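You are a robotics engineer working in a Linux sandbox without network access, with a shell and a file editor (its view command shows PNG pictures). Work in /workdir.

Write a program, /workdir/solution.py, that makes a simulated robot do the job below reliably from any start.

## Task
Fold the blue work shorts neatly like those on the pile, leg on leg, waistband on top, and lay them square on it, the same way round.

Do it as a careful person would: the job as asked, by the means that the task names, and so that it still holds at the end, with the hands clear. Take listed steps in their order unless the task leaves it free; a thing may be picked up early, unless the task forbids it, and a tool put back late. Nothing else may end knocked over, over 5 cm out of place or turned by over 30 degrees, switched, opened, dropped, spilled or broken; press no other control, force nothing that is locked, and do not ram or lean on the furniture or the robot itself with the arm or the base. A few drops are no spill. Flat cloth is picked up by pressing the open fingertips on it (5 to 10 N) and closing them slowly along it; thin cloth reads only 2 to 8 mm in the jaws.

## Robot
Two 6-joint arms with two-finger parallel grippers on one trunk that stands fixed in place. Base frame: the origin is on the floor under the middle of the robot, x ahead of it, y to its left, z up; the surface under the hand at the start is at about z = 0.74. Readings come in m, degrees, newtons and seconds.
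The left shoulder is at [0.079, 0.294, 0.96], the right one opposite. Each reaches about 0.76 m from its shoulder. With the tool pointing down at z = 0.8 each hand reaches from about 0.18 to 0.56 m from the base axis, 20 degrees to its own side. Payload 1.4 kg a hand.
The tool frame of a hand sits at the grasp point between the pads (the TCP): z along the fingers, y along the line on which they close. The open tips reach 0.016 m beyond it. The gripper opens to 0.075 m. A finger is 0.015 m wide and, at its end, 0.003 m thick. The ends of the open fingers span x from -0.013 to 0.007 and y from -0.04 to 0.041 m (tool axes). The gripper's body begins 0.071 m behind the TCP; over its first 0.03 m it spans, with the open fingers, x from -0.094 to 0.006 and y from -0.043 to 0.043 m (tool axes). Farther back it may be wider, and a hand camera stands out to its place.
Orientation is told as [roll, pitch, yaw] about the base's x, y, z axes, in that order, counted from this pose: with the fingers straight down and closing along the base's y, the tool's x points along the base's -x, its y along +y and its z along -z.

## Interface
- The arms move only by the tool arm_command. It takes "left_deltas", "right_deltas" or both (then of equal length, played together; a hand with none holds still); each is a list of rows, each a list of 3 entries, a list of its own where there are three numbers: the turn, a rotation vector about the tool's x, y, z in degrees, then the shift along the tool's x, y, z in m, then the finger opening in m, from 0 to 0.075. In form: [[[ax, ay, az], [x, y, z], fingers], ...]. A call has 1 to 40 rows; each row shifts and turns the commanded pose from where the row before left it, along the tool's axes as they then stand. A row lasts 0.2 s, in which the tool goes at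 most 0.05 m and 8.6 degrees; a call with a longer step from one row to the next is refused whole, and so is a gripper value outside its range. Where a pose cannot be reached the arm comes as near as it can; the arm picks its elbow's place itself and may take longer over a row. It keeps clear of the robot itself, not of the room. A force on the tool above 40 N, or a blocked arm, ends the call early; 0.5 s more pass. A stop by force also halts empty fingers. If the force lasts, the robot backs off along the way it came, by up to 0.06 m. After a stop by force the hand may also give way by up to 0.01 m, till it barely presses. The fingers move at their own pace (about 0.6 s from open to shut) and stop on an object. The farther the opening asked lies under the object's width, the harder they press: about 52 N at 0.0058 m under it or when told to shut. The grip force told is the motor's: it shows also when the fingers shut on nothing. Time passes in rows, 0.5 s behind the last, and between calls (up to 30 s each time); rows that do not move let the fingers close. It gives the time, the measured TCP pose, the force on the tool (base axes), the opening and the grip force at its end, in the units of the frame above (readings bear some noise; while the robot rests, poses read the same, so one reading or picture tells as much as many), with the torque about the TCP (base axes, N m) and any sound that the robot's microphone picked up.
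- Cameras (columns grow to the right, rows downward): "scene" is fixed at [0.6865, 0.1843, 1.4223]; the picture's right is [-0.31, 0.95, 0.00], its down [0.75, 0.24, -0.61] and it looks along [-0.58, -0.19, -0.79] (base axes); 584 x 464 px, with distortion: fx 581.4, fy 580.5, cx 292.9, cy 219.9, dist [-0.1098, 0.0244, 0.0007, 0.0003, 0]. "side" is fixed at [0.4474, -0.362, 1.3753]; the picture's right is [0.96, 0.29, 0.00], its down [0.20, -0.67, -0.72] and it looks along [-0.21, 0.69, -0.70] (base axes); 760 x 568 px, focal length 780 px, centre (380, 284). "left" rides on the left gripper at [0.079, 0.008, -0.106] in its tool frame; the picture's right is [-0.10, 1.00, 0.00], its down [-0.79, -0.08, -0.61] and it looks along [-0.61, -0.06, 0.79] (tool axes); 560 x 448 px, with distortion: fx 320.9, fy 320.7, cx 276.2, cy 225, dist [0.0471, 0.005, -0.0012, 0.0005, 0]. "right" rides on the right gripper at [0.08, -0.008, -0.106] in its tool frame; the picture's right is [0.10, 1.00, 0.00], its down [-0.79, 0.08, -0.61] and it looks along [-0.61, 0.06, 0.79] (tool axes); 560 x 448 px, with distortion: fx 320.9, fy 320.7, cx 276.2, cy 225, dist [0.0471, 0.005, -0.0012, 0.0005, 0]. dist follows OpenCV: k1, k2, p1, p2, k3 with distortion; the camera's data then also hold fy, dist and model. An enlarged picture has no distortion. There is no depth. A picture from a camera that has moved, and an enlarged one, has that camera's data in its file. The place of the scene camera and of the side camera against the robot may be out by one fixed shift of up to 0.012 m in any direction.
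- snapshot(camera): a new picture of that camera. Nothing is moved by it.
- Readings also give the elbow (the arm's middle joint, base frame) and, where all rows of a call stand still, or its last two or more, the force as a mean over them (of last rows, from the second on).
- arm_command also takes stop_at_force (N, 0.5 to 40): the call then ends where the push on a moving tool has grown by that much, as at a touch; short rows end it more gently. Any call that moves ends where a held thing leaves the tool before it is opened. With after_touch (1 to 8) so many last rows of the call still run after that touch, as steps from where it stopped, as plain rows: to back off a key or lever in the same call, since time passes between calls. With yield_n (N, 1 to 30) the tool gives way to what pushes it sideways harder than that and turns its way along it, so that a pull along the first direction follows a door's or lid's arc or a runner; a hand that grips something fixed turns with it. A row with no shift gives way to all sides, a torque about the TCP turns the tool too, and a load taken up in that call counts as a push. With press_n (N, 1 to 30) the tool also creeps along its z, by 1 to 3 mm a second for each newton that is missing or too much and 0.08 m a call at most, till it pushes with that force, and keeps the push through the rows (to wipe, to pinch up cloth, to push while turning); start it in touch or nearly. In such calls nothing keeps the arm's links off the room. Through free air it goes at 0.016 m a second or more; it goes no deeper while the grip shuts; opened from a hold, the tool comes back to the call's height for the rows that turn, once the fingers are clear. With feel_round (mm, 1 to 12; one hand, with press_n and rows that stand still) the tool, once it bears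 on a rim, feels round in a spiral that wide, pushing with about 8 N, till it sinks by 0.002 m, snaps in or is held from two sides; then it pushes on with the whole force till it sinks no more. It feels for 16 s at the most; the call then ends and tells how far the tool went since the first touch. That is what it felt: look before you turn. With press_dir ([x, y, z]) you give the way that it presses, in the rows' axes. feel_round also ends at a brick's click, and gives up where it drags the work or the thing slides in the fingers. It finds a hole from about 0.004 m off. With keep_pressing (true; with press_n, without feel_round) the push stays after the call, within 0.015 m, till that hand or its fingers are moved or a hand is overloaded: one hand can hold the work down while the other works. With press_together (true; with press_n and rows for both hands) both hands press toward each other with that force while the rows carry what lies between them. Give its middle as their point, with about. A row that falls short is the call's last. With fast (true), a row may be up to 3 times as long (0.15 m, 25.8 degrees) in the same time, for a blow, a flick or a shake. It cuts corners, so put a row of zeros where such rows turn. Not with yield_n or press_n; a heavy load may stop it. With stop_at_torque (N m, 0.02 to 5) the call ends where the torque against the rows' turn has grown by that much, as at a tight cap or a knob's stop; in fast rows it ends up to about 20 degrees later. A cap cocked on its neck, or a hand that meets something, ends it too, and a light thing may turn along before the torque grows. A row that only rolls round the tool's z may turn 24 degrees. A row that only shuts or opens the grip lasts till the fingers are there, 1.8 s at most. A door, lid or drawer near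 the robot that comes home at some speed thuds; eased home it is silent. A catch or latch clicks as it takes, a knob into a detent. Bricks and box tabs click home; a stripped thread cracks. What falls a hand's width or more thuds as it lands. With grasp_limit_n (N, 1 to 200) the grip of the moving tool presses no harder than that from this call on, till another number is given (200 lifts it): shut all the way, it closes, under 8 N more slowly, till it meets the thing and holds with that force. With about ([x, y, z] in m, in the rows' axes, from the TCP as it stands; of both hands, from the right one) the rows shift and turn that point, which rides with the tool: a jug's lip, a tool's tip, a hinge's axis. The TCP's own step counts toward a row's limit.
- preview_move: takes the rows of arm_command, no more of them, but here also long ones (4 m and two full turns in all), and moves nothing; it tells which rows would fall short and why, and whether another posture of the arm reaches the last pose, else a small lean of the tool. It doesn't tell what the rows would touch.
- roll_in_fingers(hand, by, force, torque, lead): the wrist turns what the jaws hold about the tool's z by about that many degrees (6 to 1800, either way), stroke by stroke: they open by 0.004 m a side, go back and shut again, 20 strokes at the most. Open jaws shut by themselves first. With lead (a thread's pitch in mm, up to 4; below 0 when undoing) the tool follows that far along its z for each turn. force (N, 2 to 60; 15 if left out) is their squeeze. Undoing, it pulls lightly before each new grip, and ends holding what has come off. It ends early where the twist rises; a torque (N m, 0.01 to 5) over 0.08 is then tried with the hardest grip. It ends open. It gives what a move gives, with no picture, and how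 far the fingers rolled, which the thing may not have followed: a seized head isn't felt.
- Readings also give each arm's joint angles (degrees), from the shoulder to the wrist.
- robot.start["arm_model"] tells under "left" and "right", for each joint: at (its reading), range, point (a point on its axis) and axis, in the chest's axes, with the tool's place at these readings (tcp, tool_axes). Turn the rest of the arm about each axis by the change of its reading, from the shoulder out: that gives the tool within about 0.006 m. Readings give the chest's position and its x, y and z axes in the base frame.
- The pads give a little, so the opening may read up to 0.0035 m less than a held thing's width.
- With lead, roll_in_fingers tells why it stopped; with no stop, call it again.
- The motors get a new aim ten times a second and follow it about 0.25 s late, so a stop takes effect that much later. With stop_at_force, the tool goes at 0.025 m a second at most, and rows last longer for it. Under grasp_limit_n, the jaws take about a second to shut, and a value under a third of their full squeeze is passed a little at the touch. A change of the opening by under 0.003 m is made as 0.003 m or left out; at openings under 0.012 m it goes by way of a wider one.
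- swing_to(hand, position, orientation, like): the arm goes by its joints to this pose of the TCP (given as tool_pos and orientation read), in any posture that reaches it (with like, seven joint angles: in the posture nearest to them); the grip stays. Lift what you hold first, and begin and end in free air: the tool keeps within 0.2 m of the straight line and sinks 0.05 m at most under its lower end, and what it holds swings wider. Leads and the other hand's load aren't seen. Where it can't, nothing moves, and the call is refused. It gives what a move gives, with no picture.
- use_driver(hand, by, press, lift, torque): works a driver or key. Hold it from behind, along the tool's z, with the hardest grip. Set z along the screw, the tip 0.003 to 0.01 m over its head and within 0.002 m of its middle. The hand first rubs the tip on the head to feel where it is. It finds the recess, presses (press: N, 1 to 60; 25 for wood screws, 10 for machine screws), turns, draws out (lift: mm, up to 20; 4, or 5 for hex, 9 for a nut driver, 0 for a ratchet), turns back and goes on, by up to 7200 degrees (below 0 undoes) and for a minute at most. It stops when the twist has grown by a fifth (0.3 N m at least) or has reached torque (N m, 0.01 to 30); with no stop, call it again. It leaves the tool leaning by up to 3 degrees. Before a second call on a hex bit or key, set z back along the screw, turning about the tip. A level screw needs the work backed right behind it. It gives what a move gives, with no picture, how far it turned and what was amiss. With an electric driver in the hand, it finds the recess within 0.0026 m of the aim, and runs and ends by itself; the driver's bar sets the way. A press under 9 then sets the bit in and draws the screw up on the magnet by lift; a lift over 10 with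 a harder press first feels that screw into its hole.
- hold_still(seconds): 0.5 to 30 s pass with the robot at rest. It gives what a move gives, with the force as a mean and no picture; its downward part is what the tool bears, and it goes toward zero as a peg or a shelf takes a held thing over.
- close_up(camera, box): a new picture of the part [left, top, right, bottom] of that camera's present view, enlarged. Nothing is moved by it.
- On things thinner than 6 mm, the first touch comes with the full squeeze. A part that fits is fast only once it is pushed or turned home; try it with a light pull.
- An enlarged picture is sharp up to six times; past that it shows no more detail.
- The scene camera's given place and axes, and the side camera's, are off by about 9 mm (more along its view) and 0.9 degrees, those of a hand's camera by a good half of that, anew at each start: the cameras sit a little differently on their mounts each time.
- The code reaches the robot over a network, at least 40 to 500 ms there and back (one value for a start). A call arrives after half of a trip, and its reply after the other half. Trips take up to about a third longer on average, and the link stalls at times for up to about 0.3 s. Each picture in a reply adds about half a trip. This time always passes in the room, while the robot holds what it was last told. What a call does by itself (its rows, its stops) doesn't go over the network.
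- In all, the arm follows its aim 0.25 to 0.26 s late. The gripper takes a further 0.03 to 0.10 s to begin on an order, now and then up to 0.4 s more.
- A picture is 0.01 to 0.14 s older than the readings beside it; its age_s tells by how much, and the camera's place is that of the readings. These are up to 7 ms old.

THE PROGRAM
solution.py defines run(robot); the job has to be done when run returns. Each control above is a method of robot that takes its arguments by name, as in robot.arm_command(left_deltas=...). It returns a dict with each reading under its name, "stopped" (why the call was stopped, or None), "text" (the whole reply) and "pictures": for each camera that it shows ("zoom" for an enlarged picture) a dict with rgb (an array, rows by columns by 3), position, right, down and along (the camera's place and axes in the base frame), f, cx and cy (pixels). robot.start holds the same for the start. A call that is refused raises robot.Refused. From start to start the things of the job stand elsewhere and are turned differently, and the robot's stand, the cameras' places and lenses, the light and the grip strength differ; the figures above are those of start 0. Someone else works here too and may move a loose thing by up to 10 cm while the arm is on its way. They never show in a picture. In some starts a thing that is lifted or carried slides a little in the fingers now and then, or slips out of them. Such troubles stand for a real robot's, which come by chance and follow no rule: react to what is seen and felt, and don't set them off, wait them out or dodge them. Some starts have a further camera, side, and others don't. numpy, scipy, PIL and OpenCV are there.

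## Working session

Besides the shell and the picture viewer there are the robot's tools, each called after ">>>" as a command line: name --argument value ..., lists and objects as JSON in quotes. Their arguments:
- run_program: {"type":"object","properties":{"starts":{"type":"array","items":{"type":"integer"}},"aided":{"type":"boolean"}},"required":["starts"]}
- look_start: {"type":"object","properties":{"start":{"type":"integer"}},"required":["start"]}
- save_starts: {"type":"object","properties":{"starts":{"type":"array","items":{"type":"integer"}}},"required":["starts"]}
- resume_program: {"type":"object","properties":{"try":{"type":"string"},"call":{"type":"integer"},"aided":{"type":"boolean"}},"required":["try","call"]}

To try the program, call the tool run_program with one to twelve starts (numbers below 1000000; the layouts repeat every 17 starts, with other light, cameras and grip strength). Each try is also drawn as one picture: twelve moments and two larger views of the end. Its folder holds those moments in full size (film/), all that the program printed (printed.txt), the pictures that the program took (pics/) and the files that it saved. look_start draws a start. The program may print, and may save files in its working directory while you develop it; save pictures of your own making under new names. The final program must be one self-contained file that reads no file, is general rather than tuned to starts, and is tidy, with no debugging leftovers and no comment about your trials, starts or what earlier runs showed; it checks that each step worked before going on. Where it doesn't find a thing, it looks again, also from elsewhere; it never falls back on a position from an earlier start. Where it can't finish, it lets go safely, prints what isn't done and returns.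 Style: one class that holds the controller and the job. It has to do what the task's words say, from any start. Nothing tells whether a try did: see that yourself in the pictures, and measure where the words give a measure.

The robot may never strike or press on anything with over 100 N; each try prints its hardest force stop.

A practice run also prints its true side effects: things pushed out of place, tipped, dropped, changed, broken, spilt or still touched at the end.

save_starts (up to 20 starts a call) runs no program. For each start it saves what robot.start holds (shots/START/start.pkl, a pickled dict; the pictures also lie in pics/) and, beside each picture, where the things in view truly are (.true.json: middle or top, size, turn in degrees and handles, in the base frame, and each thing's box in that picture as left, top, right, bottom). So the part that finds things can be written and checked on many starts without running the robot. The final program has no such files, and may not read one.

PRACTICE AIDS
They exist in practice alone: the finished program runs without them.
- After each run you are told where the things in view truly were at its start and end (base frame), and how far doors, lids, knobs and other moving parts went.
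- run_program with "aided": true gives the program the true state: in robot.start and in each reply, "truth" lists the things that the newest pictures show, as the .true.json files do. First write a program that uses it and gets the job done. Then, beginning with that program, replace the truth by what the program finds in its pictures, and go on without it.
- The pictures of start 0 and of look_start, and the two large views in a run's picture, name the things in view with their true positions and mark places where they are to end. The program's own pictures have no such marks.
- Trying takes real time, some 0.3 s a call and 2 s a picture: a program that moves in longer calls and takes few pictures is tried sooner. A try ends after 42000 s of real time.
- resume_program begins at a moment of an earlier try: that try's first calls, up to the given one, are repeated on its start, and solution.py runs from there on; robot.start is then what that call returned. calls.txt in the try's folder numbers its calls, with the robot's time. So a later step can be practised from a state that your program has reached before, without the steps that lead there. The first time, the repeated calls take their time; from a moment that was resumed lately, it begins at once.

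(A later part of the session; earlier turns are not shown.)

View /workdir/tmp/a.png

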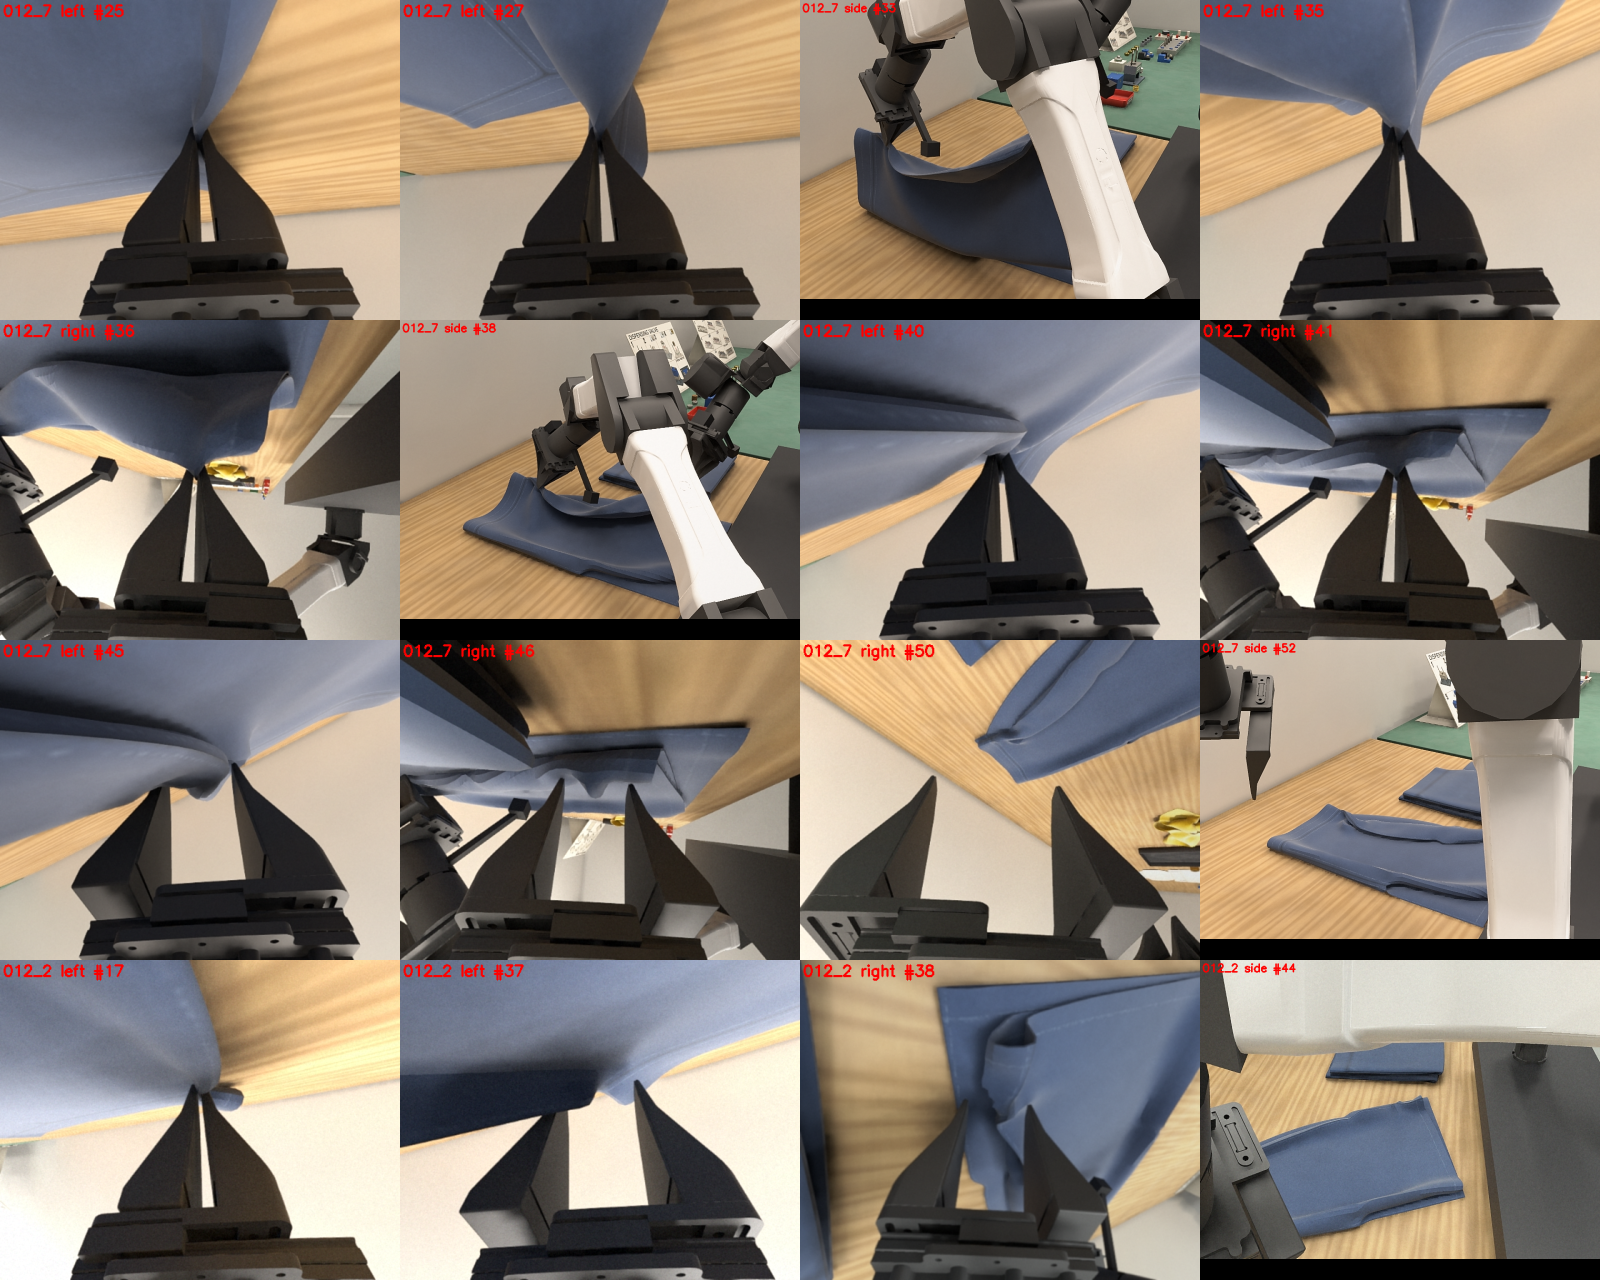

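```bash
cd /workdir && ls -la dev runs | head -120 && wc -l dev/*.py
```

```text
dev:
total 156
drwxr-xr-x 2 agent agent 4096 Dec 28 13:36 .
drwxr-xr-x 8 agent agent 4096 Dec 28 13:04 ..
-rw-r--r-- 1 agent agent 2668 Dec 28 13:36 calib_an.py
-rw-r--r-- 1 agent agent  959 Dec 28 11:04 cam.py
-rw-r--r-- 1 agent agent 5346 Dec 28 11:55 core.py
-rw-r--r-- 1 agent agent 4360 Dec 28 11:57 ctl.py
-rw-r--r-- 1 agent agent 1522 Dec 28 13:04 ctl2.py
-rw-r--r-- 1 agent agent 1494 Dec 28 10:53 e1.py
-rw-r--r-- 1 agent agent 1224 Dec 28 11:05 e2.py
-rw-r--r-- 1 agent agent 3754 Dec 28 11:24 e3.py
-rw-r--r-- 1 agent agent 1805 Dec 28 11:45 e4.py
-rw-r--r-- 1 agent agent 3708 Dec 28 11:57 e5.py
-rw-r--r-- 1 agent agent 1305 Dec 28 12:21 e6.py
-rw-r--r-- 1 agent agent 4811 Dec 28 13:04 e7.py
-rw-r--r-- 1 agent agent  931 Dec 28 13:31 e8.py
-rw-r--r-- 1 agent agent 1810 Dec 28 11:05 fake.py
-rw-r--r-- 1 agent agent 2305 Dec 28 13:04 fake2.py
-rw-r--r-- 1 agent agent 1109 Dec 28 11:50 fitc.py
-rw-r--r-- 1 agent agent 3208 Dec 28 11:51 fitc2.py
-rw-r--r-- 1 agent agent 1265 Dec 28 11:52 fitc3.py
-rw-r--r-- 1 agent agent 2798 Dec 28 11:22 kin.py
-rw-r--r-- 1 agent agent 4312 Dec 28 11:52 kin2.py
-rw-r--r-- 1 agent agent 4264 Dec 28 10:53 lib0.py
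-rw-r--r-- 1 agent agent 7165 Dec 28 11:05 lib1.py
-rw-r--r-- 1 agent agent  746 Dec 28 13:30 lp.py
-rw-r--r-- 1 agent agent  722 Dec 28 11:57 mk.py
-rw-r--r-- 1 agent agent  713 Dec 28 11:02 mont.py
-rw-r--r-- 1 agent agent  995 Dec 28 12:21 orth.py
-rw-r--r-- 1 agent agent 1993 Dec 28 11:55 plans.py
-rw-r--r-- 1 agent agent 1106 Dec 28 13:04 plans2.py
-rw-r--r-- 1 agent agent 1213 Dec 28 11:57 vis1.py
-rw-r--r-- 1 agent agent 5499 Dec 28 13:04 vis2.py

runs:
total 232
drwxr-xr-x 58 agent agent 4096 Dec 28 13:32 .
drwxr-xr-x  8 agent agent 4096 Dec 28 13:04 ..
drwxr-xr-x  3 agent agent 4096 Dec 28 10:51 002_start1
drwxr-xr-x  4 agent agent 4096 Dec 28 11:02 003_start0
drwxr-xr-x  4 agent agent 4096 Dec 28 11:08 004_start0
drwxr-xr-x  4 agent agent 4096 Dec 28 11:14 004_start5
drwxr-xr-x  4 agent agent 4096 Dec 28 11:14 004_start7
drwxr-xr-x  4 agent agent 4096 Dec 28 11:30 006_start0
drwxr-xr-x  4 agent agent 4096 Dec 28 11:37 006_start17
drwxr-xr-x  4 agent agent 4096 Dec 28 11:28 006_start22
drwxr-xr-x  4 agent agent 4096 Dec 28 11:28 006_start24
drwxr-xr-x  4 agent agent 4096 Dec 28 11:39 006_start34
drwxr-xr-x  4 agent agent 4096 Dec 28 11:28 006_start39
drwxr-xr-x  4 agent agent 4096 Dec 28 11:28 006_start41
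drwxr-xr-x  4 agent agent 4096 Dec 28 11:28 006_start5
drwxr-xr-x  4 agent agent 4096 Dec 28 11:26 006_start51
drwxr-xr-x  4 agent agent 4096 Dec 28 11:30 006_start56
drwxr-xr-x  4 agent agent 4096 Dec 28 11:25 006_start58
drwxr-xr-x  4 agent agent 4096 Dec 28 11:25 006_start7
drwxr-xr-x  4 agent agent 4096 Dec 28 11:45 007_start0
drwxr-xr-x  4 agent agent 4096 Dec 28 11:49 008_start0
drwxr-xr-x  4 agent agent 4096 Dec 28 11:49 008_start17
drwxr-xr-x  4 agent agent 4096 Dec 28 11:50 008_start22
drwxr-xr-x  4 agent agent 4096 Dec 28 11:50 008_start24
drwxr-xr-x  4 agent agent 4096 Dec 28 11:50 008_start5
drwxr-xr-x  4 agent agent 4096 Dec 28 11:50 008_start7
drwxr-xr-x  4 agent agent 4096 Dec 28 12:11 009_start0
drwxr-xr-x  4 agent agent 4096 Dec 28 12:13 009_start11
drwxr-xr-x  4 agent agent 4096 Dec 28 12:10 009_start14
drwxr-xr-x  4 agent agent 4096 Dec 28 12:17 009_start15
drwxr-xr-x  4 agent agent 4096 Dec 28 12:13 009_start16
drwxr-xr-x  4 agent agent 4096 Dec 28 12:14 009_start2
drwxr-xr-x  4 agent agent 4096 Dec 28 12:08 009_start4
drwxr-xr-x  4 agent agent 4096 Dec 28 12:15 009_start5
drwxr-xr-x  4 agent agent 4096 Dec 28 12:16 009_start6
drwxr-xr-x  4 agent agent 4096 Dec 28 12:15 009_start7
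drwxr-xr-x  4 agent agent 4096 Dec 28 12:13 009_start8
drwxr-xr-x  4 agent agent 4096 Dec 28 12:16 009_start9
drwxr-xr-x  4 agent agent 4096 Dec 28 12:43 010_start7
drwxr-xr-x  4 agent agent 4096 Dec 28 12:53 011_start5
drwxr-xr-x  4 agent agent 4096 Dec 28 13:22 012_start0
drwxr-xr-x  4 agent agent 4096 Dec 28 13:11 012_start11
drwxr-xr-x  4 agent agent 4096 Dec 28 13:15 012_start13
drwxr-xr-x  4 agent agent 4096 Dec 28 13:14 012_start14
drwxr-xr-x  4 agent agent 4096 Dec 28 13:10 012_start15
drwxr-xr-x  4 agent agent 4096 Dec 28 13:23 012_start2
drwxr-xr-x  4 agent agent 4096 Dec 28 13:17 012_start4
drwxr-xr-x  4 agent agent 4096 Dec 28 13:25 012_start5
drwxr-xr-x  4 agent agent 4096 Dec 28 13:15 012_start6
drwxr-xr-x  4 agent agent 4096 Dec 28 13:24 012_start7
drwxr-xr-x  4 agent agent 4096 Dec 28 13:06 012_start8
drwxr-xr-x  4 agent agent 4096 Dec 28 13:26 012_start9
drwxr-xr-x  4 agent agent 4096 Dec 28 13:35 013_start11
drwxr-xr-x  4 agent agent 4096 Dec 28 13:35 013_start14
drwxr-xr-x  4 agent agent 4096 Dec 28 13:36 013_start15
drwxr-xr-x  4 agent agent 4096 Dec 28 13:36 013_start6
drwxr-xr-x  4 agent agent 4096 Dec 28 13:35 013_start7
drwxr-xr-x  4 agent agent 4096 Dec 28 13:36 013_start9
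   32 dev/calib_an.py
   19 dev/cam.py
   87 dev/core.py
   73 dev/ctl.py
   27 dev/ctl2.py
   19 dev/e1.py
   20 dev/e2.py
   45 dev/e3.py
   33 dev/e4.py
   57 dev/e5.py
   18 dev/e6.py
   67 dev/e7.py
   15 dev/e8.py
   34 dev/fake.py
   36 dev/fake2.py
   20 dev/fitc.py
   47 dev/fitc2.py
   19 dev/fitc3.py
   38 dev/kin.py
   69 dev/kin2.py
   80 dev/lib0.py
  108 dev/lib1.py
   12 dev/lp.py
    6 dev/mk.py
   14 dev/mont.py
   16 dev/orth.py
   31 dev/plans.py
   19 dev/plans2.py
   19 dev/vis1.py
   83 dev/vis2.py
 1163 total
```

```bash
cd /workdir && cat dev/core.py dev/cam.py dev/ctl.py
```

```text
import numpy as np, cv2, pickle, time
from scipy.linalg import block_diag
from scipy.spatial.transform import Rotation as Rot
np.set_printoptions(suppress=True,precision=3,linewidth=170)
HANDS=('left','right')
DOWN=np.diag([-1.,1.,-1.])
TIP=np.array([-0.003,0,0.016])
LINK=np.array([0,0,1,1,1,1,2,2,3,3,3,3,3,3,3,3,3,3,3,3])
BALLS=np.array([[0,0,.255,.055],[-.007,0,.157,.052],[-.049,0,.03,.081],[-.034,0,.125,.036],[-.014,0,.192,.037],[0,0,.253,.052],[-.066,0,.074,.037],[.025,0,.076,.025],
 [-.045,0,-.155,.034],[-.043,0,-.198,.031],[-.084,.051,-.062,.014],[-.084,-.051,-.062,.014],[-.015,.035,-.09,.016],[-.015,-.035,-.09,.016],[.097,0,-.12,.008],[.048,0,-.125,.01],
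 [.08,0,-.108,.02],[-.05,0,-.06,.015],[0,.04,-.012,.01],[0,-.04,-.012,.01]])
UNIT=np.array([.01,.01,.01,1,1,1])
def rpy(o): return Rot.from_euler('xyz',o,degrees=True).as_matrix()@DOWN
def to_rpy(R): return Rot.from_matrix(R@DOWN).as_euler('xyz',degrees=True)
def tool(s):
    """state (...,6): fingertips x y z, yaw, lean across the jaws' plane, lean along it -> TCP, axes"""
    s=np.asarray(s,float)
    R=Rot.from_euler('ZXY',s[...,3:].reshape(-1,3)*[1,1,-1],degrees=True).as_matrix().reshape(s.shape[:-1]+(3,3))@DOWN
    return s[...,:3]-R@TIP,R
def state(p,R): return np.r_[p+R@TIP,Rot.from_matrix(R@DOWN).as_euler('ZXY',degrees=True)*[1,1,-1]]
def body(side,p,R,floor):
    base=np.array([0.06,0.3*side,0.96]);up=np.array([0,0,1.])
    W=p-R@np.array([0.0434,0,0.1665])-base
    az=np.arctan2(W[...,1],W[...,0]);r=np.stack([np.cos(az),np.sin(az),0*az],-1);t=np.cross(up,r)
    z=R[...,2];a4=np.arctan2((z*r).sum(-1),z[...,2])%(2*np.pi)
    u=np.hypot(W[...,0],W[...,1])-0.02-0.074*np.sin(a4);v=W[...,2]-0.074*np.cos(a4);d=np.hypot(u,v)
    L1,L2=0.264,0.2522
    bend=np.arccos(np.clip((d*d-L1*L1-L2*L2)/(2*L1*L2),-1,1))
    q2=np.arctan2(u,v)-np.arctan2(L2*np.sin(bend),L1+L2*np.cos(bend))
    O=[];A=[];o=base+0.02*r
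    for a,L in((q2,L1),(q2+bend,L2),(a4,0.074)):
        e=np.sin(a)[...,None]*r+np.cos(a)[...,None]*up
        O.append(o);A.append(np.stack([np.cross(t,e),t,e],-1));o=o+L*e
    ax5=A[2][...,0]
    q3=np.degrees(bend)+13.77;q4=np.degrees(a4-q2)-q3;q5=np.degrees(np.arcsin(np.clip((z*t).sum(-1),-1,1)))
    q6=np.degrees(np.arctan2(-(ax5*R[...,1]).sum(-1),(ax5*R[...,0]).sum(-1)))
    C=np.stack(O+[p],-2)[...,LINK,:]+np.einsum('...kij,kj->...ki',np.stack(A+[R],-3)[...,LINK,:,:],BALLS[:,:3])
    H,rad=C[...,6:,:],BALLS[6:,3]
    e=np.stack([H[...,0]-0.162,np.abs(H[...,1])-0.427,np.abs(H[...,2]-0.834)-0.04],-1)
    plat=np.linalg.norm(np.maximum(e,0),axis=-1)+np.minimum(e.max(-1),0)-rad
    foot=np.linalg.norm(np.stack([H[...,0]-0.06,np.abs(H[...,1])-0.3,np.maximum(np.abs(H[...,2]-0.92)-0.06,0)],-1),axis=-1)-0.065-rad
    k=0.003
    M=np.stack([0.519-d,(88-np.abs(q4))*k,(85-np.abs(q5))*k,(118-np.abs(q6))*k,(170-q3)*k,(np.degrees(q2)+70)*k,(125-np.abs(np.degrees(az)))*k,
                plat.min(-1),foot[...,2:].min(-1),(H[...,:-2,2]-rad[:-2]).min(-1)-floor+0.005],-1)
    return M,C
def margins(S,floor=0.742):
    (Ml,Cl),(Mr,Cr)=(body(side,*tool(S[...,k,:]),floor) for k,side in enumerate((1,-1)))
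    gap=np.sqrt(np.maximum((Cl**2).sum(-1)[...,None]+(Cr**2).sum(-1)[...,None,:]-2*Cl@Cr.swapaxes(-1,-2),0))
    return np.concatenate([Ml,Mr,(gap-BALLS[:,3,None]-BALLS[:,3]).min(-1)-0.003],-1)
NAMES='stretch q4 q5 q6 q3 q2 az plat foot floor'.split()
def worst(M):
    k=M.argmin(-1);names=['L'+n for n in NAMES]+['R'+n for n in NAMES]+['arm']*30
    return [(names[i],round(float(m[i]),3)) for i,m in zip(k,M)]
def optimise(nominal,weight,smooth,tie=None,floor=0.742,margin=0.014,start=None):
    """nominal (N,2,6); weight per cm or degree of deviation; smooth: per change of deviation"""
    N=len(nominal);shape=(N,2,6);eps=0.05
    D=np.kron(np.diff(np.eye(N),axis=0),np.eye(12))*np.broadcast_to(smooth,(N-1,2,6)).reshape(-1,1)
    Q=D.T@D+np.diag(np.broadcast_to(weight,shape).ravel()**2)
    v=np.zeros(N*12) if start is None else ((start-nominal)/UNIT).ravel()
    def residual(v,gain):
        S=nominal+v.reshape(v.shape[:-1]+shape)*UNIT
        r=gain*np.maximum(margin-margins(S,floor),0)
        return r if tie is None else np.concatenate([r,tie(S)],-1)
    def cost(v,gain): return v@Q@v+(residual(v,gain)**2).sum()
    probe=eps*np.tile(np.eye(13,12,-1),N)
    for gain in(6e2,2e3,8e3):
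        damp=0.3;c=cost(v,gain)
        for _ in range(30):
            r=residual(v+probe,gain);J=((r[1:]-r[0])/eps).transpose(1,2,0)
            H=Q+block_diag(*(J.transpose(0,2,1)@J));g=Q@v+np.einsum('imk,im->ik',J,r[0]).ravel()
            for _ in range(8):
                w=v-np.linalg.solve(H+damp*np.eye(N*12),g);c2=cost(w,gain)
                if c2<c: break
                damp*=4
            if c2>=c: break
            v,done,c,damp=w,c-c2<2e-3*c,c2,damp/3
            if done: break
    S=nominal+v.reshape(shape)*UNIT
    return S,margins(S,floor),c
def unit(a): return np.array([np.cos(np.radians(a)),np.sin(np.radians(a)),0.])
def heading(d): return np.degrees(np.arctan2(d[...,1],d[...,0]))
def taut(span,sign,w=1.0):
    """both hands hold one fold: they stay span apart, with their jaws across the line between them"""
    def tie(S):
        d=sign*(S[...,0,:3]-S[...,1,:3])
        return np.concatenate([3000*(np.linalg.norm(d,axis=-1,keepdims=True)-span),w*(S[...,3]-heading(d)[...,None])],-1)
    return tie
import numpy as np,cv2
def KD(p):
    return np.array([[p['f'],0,p['cx']],[0,p.get('fy',p['f']),p['cy']],[0,0,1.]]),np.array(p.get('dist',np.zeros(5)),float)
def RC(p): return np.array([p['right'],p['down'],p['along']]),np.array(p['position'])
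def proj(p,X,R=None,C=None):
    K,D=KD(p)
    if R is None: R,C=RC(p)
    Y=(np.asarray(X,float).reshape(-1,3)-C)@R.T
    z=np.maximum(Y[:,2],1e-3);x=Y[:,0]/z;y=Y[:,1]/z;r=x*x+y*y
    k=1+D[0]*r+D[1]*r*r+D[4]*r**3
    u=x*k+2*D[2]*x*y+D[3]*(r+2*x*x);v=y*k+D[2]*(r+2*y*y)+2*D[3]*x*y
    o=np.c_[K[0,0]*u+K[0,2],K[1,1]*v+K[1,2]]
    o[(Y[:,2]<0.01)|(r>2.5)]=-1e4
    return o
def ortho(p,z=0.742,box=(0.1,0.9,-0.85,0.6),res=0.002,R=None,C=None):
    xs=np.arange(box[1],box[0],-res);ys=np.arange(box[3],box[2],-res)
    X,Y=np.meshgrid(xs,ys,indexing='ij')
    uv=proj(p,np.c_[X.ravel(),Y.ravel(),np.full(X.size,z)],R,C).reshape(*X.shape,2).astype(np.float32)
    return cv2.remap(p['rgb'],uv,None,cv2.INTER_LINEAR)
class Stop(Exception): pass
class Ctl:
    def __init__(s,robot):
        s.r=robot; s.last=robot.start; s.log=[]; s.t0=time.time(); s.calls=0; s.f=open('log.txt','w')
        s.grip=[s.last[h+'_grip_width'] if s.last[h+'_grip_width']>0.02 else 0. for h in HANDS]
    def say(s,*a): print(*a,file=s.f,flush=True)
    def pose(s,h): return np.array(s.last[h+'_tool_pos']),rpy(s.last[h+'_orientation'])
    def now(s): return np.array([state(*s.pose(h)) for h in HANDS])
    def truth(s,name='blue work shorts'): return [t for t in s.last.get('truth',[]) if t['name']==name]
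    def show(s,tag):
        o=s.last;S=s.now()
        s.say('#%d %s t=%.1f wall=%.0f'%(s.calls,tag,o['time_s'],time.time()-s.t0),*['| %s %s F%s w%.4f %.0f'%(S[k,:3],S[k,3:].round(0),np.round(o[h+'_wrist_force']),o[h+'_grip_width'],o[h+'_gripper_force']) for k,h in enumerate(HANDS)],o['stopped'] or '')
        for l in o['text'].split('\n'):
            if 'reach' in l or 'sound' in l: s.say('    !',l[:250])
    def tr(s):
        for t in s.truth(): s.say('    truth',t['own_corners'],'neck',t['neck'],'top',t['top_z'],'open',t['lies_open'],'box',[c[:2] for c in t['corners']])
    def send(s,S,G,tag='',hands=(0,1),**kw):
        """S (n,2,6) one state a row, G (n,2)"""
        P,R=tool(S);cur={k:s.pose(HANDS[k]) for k in hands}
        for i in range(0,len(S),40):
            args={}
            for k in hands:
                rows=[];p,A=cur[k]
                for j in range(i,min(i+40,len(S))):
                    rows.append([Rot.from_matrix(A.T@R[j,k]).as_rotvec(degrees=True).tolist(),(A.T@(P[j,k]-p)).tolist(),float(np.clip(G[j][k],0,0.075))]);p,A=P[j,k],R[j,k]
                args[HANDS[k]+'_deltas']=rows;cur[k]=(p,A);s.grip[k]=G[j][k]
            s.last=s.r.arm_command(**args,**kw); s.calls+=1; s.show(tag)
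            if s.last['stopped'] or 'out of reach' in s.last['text']: return False
        return True
    def play(s,path,tag='',grip=None,speed=0.04,hold=0,hands=(0,1),**kw):
        rows=[];a=s.now()
        for b in path:
            (p,A),(q,B)=tool(a),tool(b)
            n=int(max(1,np.ceil(max(np.linalg.norm(q-p,axis=1)[list(hands)].max()/speed,np.degrees(Rot.from_matrix(A.swapaxes(1,2)@B).magnitude())[list(hands)].max()/7.5))))
            rows+=[a+(b-a)*(i+1)/n for i in range(n)];a=b
        rows+=[a]*hold;g=[s.grip[k] if grip is None or grip[k] is None else grip[k] for k in(0,1)]
        return s.send(np.array(rows),[g]*len(rows),tag,hands,**kw)
    def travel(s,goal,tag='',clear=0.84,grip=None,hands=(0,1),**kw):
        a=s.now();goal=np.array(goal,float);n=9;t=np.linspace(0,1,n)[:,None,None]
        for k in(0,1):
            if k not in hands: goal[k]=a[k]
        nom=a+(goal-a)*np.clip((t-0.1)/0.8,0,1)
        for k in hands: nom[1:-1,k,2]=np.maximum(nom[1:-1,k,2],clear)
        w=np.tile([.5,.5,2,.2,.2,.2],(n,2,1));w[[0,-1]]=300;w[[1,-2],:,:2]=3
        for k in(0,1):
            if k not in hands: w[:,k]=300
        S,M,c=optimise(nom,w,[1,1,1,.4,.4,.4],margin=0.017)
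        if M.min()<0.005: s.say('travel tight',tag,worst(M))
        if not s.play(S[1:],tag,grip,0.048,hands=hands,**kw): raise Stop(tag)
    def snap(s,*cams):
        out=[]
        for c in cams:
            try: o=s.r.snapshot(camera=c)
            except s.r.Refused: continue
            s.calls+=1; out.append(o['pictures'][c])
            s.log.append(dict(n=s.calls,cam=c,pic=o['pictures'][c],read={k:v for k,v in s.last.items() if k!='pictures'},truth=o.get('truth')))
            if o.get('truth'): s.last=dict(s.last,truth=o['truth']+[t for t in s.last.get('truth',[]) if t['name'] not in [u['name'] for u in o['truth']]])
        s.say('    snap',cams,s.calls)
        return out
    def press(s,hands,force): 
        s.send(np.array([s.now()]*4),[list(s.grip)]*4,'press',hands,press_n=force)
    def close(s,hands,step,force,tag='shut'):
        for _ in range(3):
            w0=max(s.last[HANDS[k]+'_grip_width'] for k in hands)
            ws=list(np.arange(w0-step,0.011,-step))+[0.];S=np.array([s.now()]*len(ws));R=tool(S[0])[1]
            S[1:-1:2,:,:3]+=0.0004*R[:,:,0]
            if s.send(S,[[w,w] for w in ws],tag,hands,press_n=force): break
    def save(s): pickle.dump(s.log,open('log.pkl','wb'))
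def run(robot):
    c=Ctl(robot)
    try: job(c)
    except Stop as e: c.say('STOP',e); print('STOP',e)
    finally: c.save()
```

```bash
cd /workdir && cat dev/vis1.py dev/vis2.py dev/mk.py
```

```text
def chroma(rgb):
    im=cv2.GaussianBlur(rgb,(0,0),0.8).astype(np.float32)
    return (im[...,2]-im[...,0])/(im[...,2]+im[...,0]+10),im.max(2)
def mount_shift(pic,p,R,w):
    ch,val=chroma(pic['rgb']);X=np.array([p+R@[0.007,sg*(w/2+0.0028),0.016] for sg in(-1,1)]);obs=[]
    for u,v in np.round(proj(pic,X)).astype(int):
        sl=np.s_[v-45:v+45,u-45:u+45]
        m=cv2.morphologyEx(((np.abs(ch[sl])<0.12)&(val[sl]<110)).astype(np.uint8),cv2.MORPH_OPEN,np.ones((3,3)))
        n,l,st,_=cv2.connectedComponentsWithStats(m);ys,xs=np.nonzero(l==1+np.argmax(st[1:,4]))
        obs.append((xs[ys<ys.min()+3].mean()+u-45,ys.min()+v-45))
    from scipy.optimize import least_squares
    Rc,C=RC(pic)
    return least_squares(lambda d:(proj(pic,X,Rc,C+R@d)-obs).ravel(),np.zeros(3),x_scale=0.001).x
def fixed(c,h,pic):
    p,R=c.pose(h);pic=dict(pic);pic['position']=pic['position']+R@c.mount[h];return pic
def calib(c):
    c.mount={h:mount_shift(c.r.start['pictures'][h],*c.pose(h),0.075) for h in('left','right')}
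def tipat(p,R): return np.array(p,float)-R@[-0.003,0,0.016]
def fp(start): return tuple(np.round(start['pictures']['scene']['position'],4))+(round(float(start['pictures']['scene']['rgb'].mean()),0),)
from scipy.spatial import cKDTree
TABLE=0.742
HALF=np.array([[0.19,0],[0.186,0.009],[0.168,0.017],[0,0.0355],[0,0.317],[0.168,0.303],[0.19,0.288],[0.225,0.286],[0.265,0.277],[0.325,0.259],[0.365,0.243],[0.405,0.223],[0.443,0.199],[0.48,0.199],[0.48,0]])
SPREAD=np.r_[HALF,HALF[-2:0:-1]*[1,-1]]
HALVED=HALF[::-1]*[1,-1]
def turn(a):
    a=np.radians(a);return np.array([[np.cos(a),-np.sin(a)],[np.sin(a),np.cos(a)]])
def place(pose,pts): return np.asarray(pts,float)@turn(pose[2]).T+pose[:2]
def local(pose,pts): return (np.asarray(pts,float)[...,:2]-pose[:2])@turn(pose[2])
def sample(poly,step=0.004):
    P=[];N=[]
    for a,b in zip(poly,np.roll(poly,-1,0)):
        L=np.linalg.norm(b-a);n=int(np.ceil(L/step));P.append(a+(b-a)*((np.arange(n)+.5)/n)[:,None]);N.append(np.tile([a[1]-b[1],b[0]-a[0]],(n,1))/L)
    return np.concatenate(P),np.concatenate(N)
class View:
    def __init__(v,pic,pivot=None,shift=0):
        v.pic=pic;v.K=np.array([[pic['f'],0,pic['cx']],[0,pic.get('fy',pic['f']),pic['cy']],[0,0,1.]]);v.D=np.array(pic.get('dist',np.zeros(5)),float)
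        v.R=np.array([pic['right'],pic['down'],pic['along']]);v.C=np.array(pic['position'])+shift
        v.hand=pivot is not None;v.pivot=pivot if v.hand else v.C
        im=cv2.GaussianBlur(pic['rgb'],(0,0),0.9).astype(np.float32)
        ch=(im[...,2]-im[...,0])/(im[...,2]+im[...,0]+10);val=im.max(2)
        green=(im[...,1]-im[...,2])/(im[...,1]+im[...,2]+10)
        v.cloth=(ch>0.11)&(green<-0.03)
        warm=(ch<-0.1)&(im[...,0]>im[...,1])
        v.wood=warm&(val>0.42*np.percentile(val[warm],70)) if warm.any() else warm
        m=((ch>0.0)&(cv2.dilate(v.cloth.astype(np.uint8),np.ones((5,5)))>0)).astype(np.uint8)
        m=cv2.morphologyEx(m,cv2.MORPH_OPEN,np.ones((3,3)))
        g=cv2.GaussianBlur(m.astype(np.float32),(0,0),2.5);gy,gx=np.gradient(g)
        y,x=np.nonzero(m>cv2.erode(m,cv2.getStructuringElement(cv2.MORPH_CROSS,(3,3))))
        n=-np.c_[gx[y,x],gy[y,x]];n/=np.linalg.norm(n,axis=1,keepdims=True)+1e-9;p=np.c_[x,y]+0.5*n
        ok=v.at(v.wood,p+4*n)&v.at(v.cloth,p-4*n)
        p,n=p[ok][::3],n[ok][::3]
        v.px=p;v.rays=v.ray(p);v.out=v.ray(p+n)
    def at(v,mask,uv):
        u,w=np.round(uv).astype(int).T;ok=(u>=0)&(w>=0)&(u<mask.shape[1])&(w<mask.shape[0])
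        return ok&mask[np.clip(w,0,mask.shape[0]-1),np.clip(u,0,mask.shape[1]-1)]
    def ray(v,uv):
        if not len(uv): return np.zeros((0,3))
        d=cv2.undistortPoints(np.asarray(uv,float).reshape(-1,1,2),v.K,v.D)[:,0]
        return np.c_[d,np.ones(len(d))]@v.R
    def pixel(v,X): return proj(v.pic,X,v.R,v.C)
    def ground(v,rays,z,err=np.zeros(6)):
        T=Rot.from_rotvec(err[:3]).as_matrix();C=v.pivot+T@(v.C-v.pivot)+err[3:];d=rays@T.T
        t=(z-C[2])/np.minimum(d[:,2],-0.05)
        return C[:2]+d[:,:2]*t[:,None],t
def search(views,poly,angles,box=(0.0,1.0,-0.95,0.7),res=0.008,z=TABLE):
    xs,ys=np.arange(box[0],box[1],res),np.arange(box[2],box[3],res)
    X=np.stack([*np.meshgrid(xs,ys,indexing='ij'),np.full((len(xs),len(ys)),z)],-1).reshape(-1,3);E=np.zeros(len(X),np.float32)
    for v in views:
        uv=v.pixel(X);E+=v.at(v.cloth,uv).astype(int)-v.at(v.wood,uv)
    E=np.clip(E,-1,1).reshape(len(xs),len(ys));best=(-1e9,None)
    for a in angles:
        q=poly@turn(a).T;o=q.min(0)-5*res;T=np.zeros(np.ceil((q.max(0)-o)/res).astype(int)+5,np.uint8)
        cv2.fillPoly(T,[np.round((q-o)/res)[:,::-1].astype(np.int32)],1)
        T=(T+2.*(T-cv2.dilate(T,np.ones((9,9))).astype(float))).astype(np.float32)
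        S=cv2.matchTemplate(E,T,cv2.TM_CCORR);i,j=np.unravel_index(S.argmax(),S.shape)
        if S[i,j]>best[0]: best=(S[i,j],np.array([xs[i]-o[0],ys[j]-o[1],a]),S[i,j]/np.abs(T).sum())
    return best[1:]
def fit(views,poly,pose,z=TABLE,loose=(0.05,10),gates=(0.06,0.04,0.025,0.015,0.01,0.007),keep=None,near=None):
    P,N=sample(poly)
    if keep is not None: k=keep(P,N);P,N=P[k],N[k]
    tree=cKDTree(np.c_[P,0.06*N]);pose0=np.array(pose,float)
    sig=np.concatenate([[loose[0],loose[0],loose[1]]]+[([.06,.06,.04,.007,.007,.006] if near is None else [.05,.05,.04,1e-4,1e-4,.005]) if v.hand else [.012,.012,.012,.007,.007,.007] for v in views])
    x=np.zeros(len(sig));used=[]
    for gate in np.repeat(gates,2):
        H=np.eye(len(x));g=x.copy();used=[]
        for i,v in enumerate(views):
            if len(v.rays)<5: used.append(np.zeros((0,3)));continue
            ix=np.r_[0:3,3+6*i:9+6*i]
            def pts(y,rays):
                e=y*sig[ix];G,t=v.ground(rays,z,e[3:]);return local(pose0+e[:3],G),t,G
            q,t,G=pts(x[ix],v.rays);n=pts(x[ix],v.out)[0]-q;n/=np.linalg.norm(n,axis=1,keepdims=True)+1e-12
            j=tree.query(np.c_[q,0.06*n])[1];ok=(np.linalg.norm(q-P[j],axis=1)<gate+0.002)&((n*N[j]).sum(1)>0.5)&(t<1.2)
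            if near is not None: ok&=np.linalg.norm(G-v.pivot[:2],axis=1)<near
            j,rays=j[ok],v.rays[ok]
            res=lambda y:((pts(y,rays)[0]-P[j])*N[j]).sum(1)
            r=res(x[ix]);J=np.stack([(res(x[ix]+1e-3*e)-r)/1e-3 for e in np.eye(9)],1)
            w=(t[ok]/v.K[0,0]*3/0.02)/(0.0015+0.003*t[ok])**2/(1+(3*r/gate)**2)
            H[np.ix_(ix,ix)]+=J.T@(J*w[:,None]);g[ix]+=J.T@(w*r);used.append(np.c_[q[ok],r])
        x-=np.linalg.solve(H,g)
    for i,v in enumerate(views): v.err=(x*sig)[3+6*i:9+6*i];v.used=used[i]
    U=np.concatenate(used);seen=(cKDTree(U[:,:2]).query(P)[0]<0.008) if len(U) else np.zeros(len(P),bool)
    return pose0+(x*sig)[:3],seen.mean(),(np.linalg.inv(H)*np.outer(sig,sig))[:3,:3]
import pickle,numpy as np
def fp(start): return tuple(float(x) for x in np.round(start['pictures']['scene']['position'],4))+(round(float(start['pictures']['scene']['rgb'].mean()),0),)
def build(exp,V,libs='core plans cam vis1 ctl'):
    VARS={fp(pickle.load(open(f'/workdir/shots/{n}/start.pkl','rb'))):v for n,v in V.items()}
    open('/workdir/solution.py','w').write(''.join(open(f'/workdir/dev/{n}.py').read() for n in libs.split()+[exp])+f'VARS={VARS}\n')
PILE={0:(.419,-.413),1:(.328,-.615),2:(.365,-.507),3:(.38,-.51),4:(.406,-.617),5:(.342,-.403),6:(.426,-.422),7:(.407,-.406),8:(.416,-.457),9:(.404,-.414),10:(.413,-.411),11:(.394,-.508),12:(.38,-.56),13:(.4,-.61),14:(.383,-.551),15:(.33,-.514),16:(.345,-.505)}
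```

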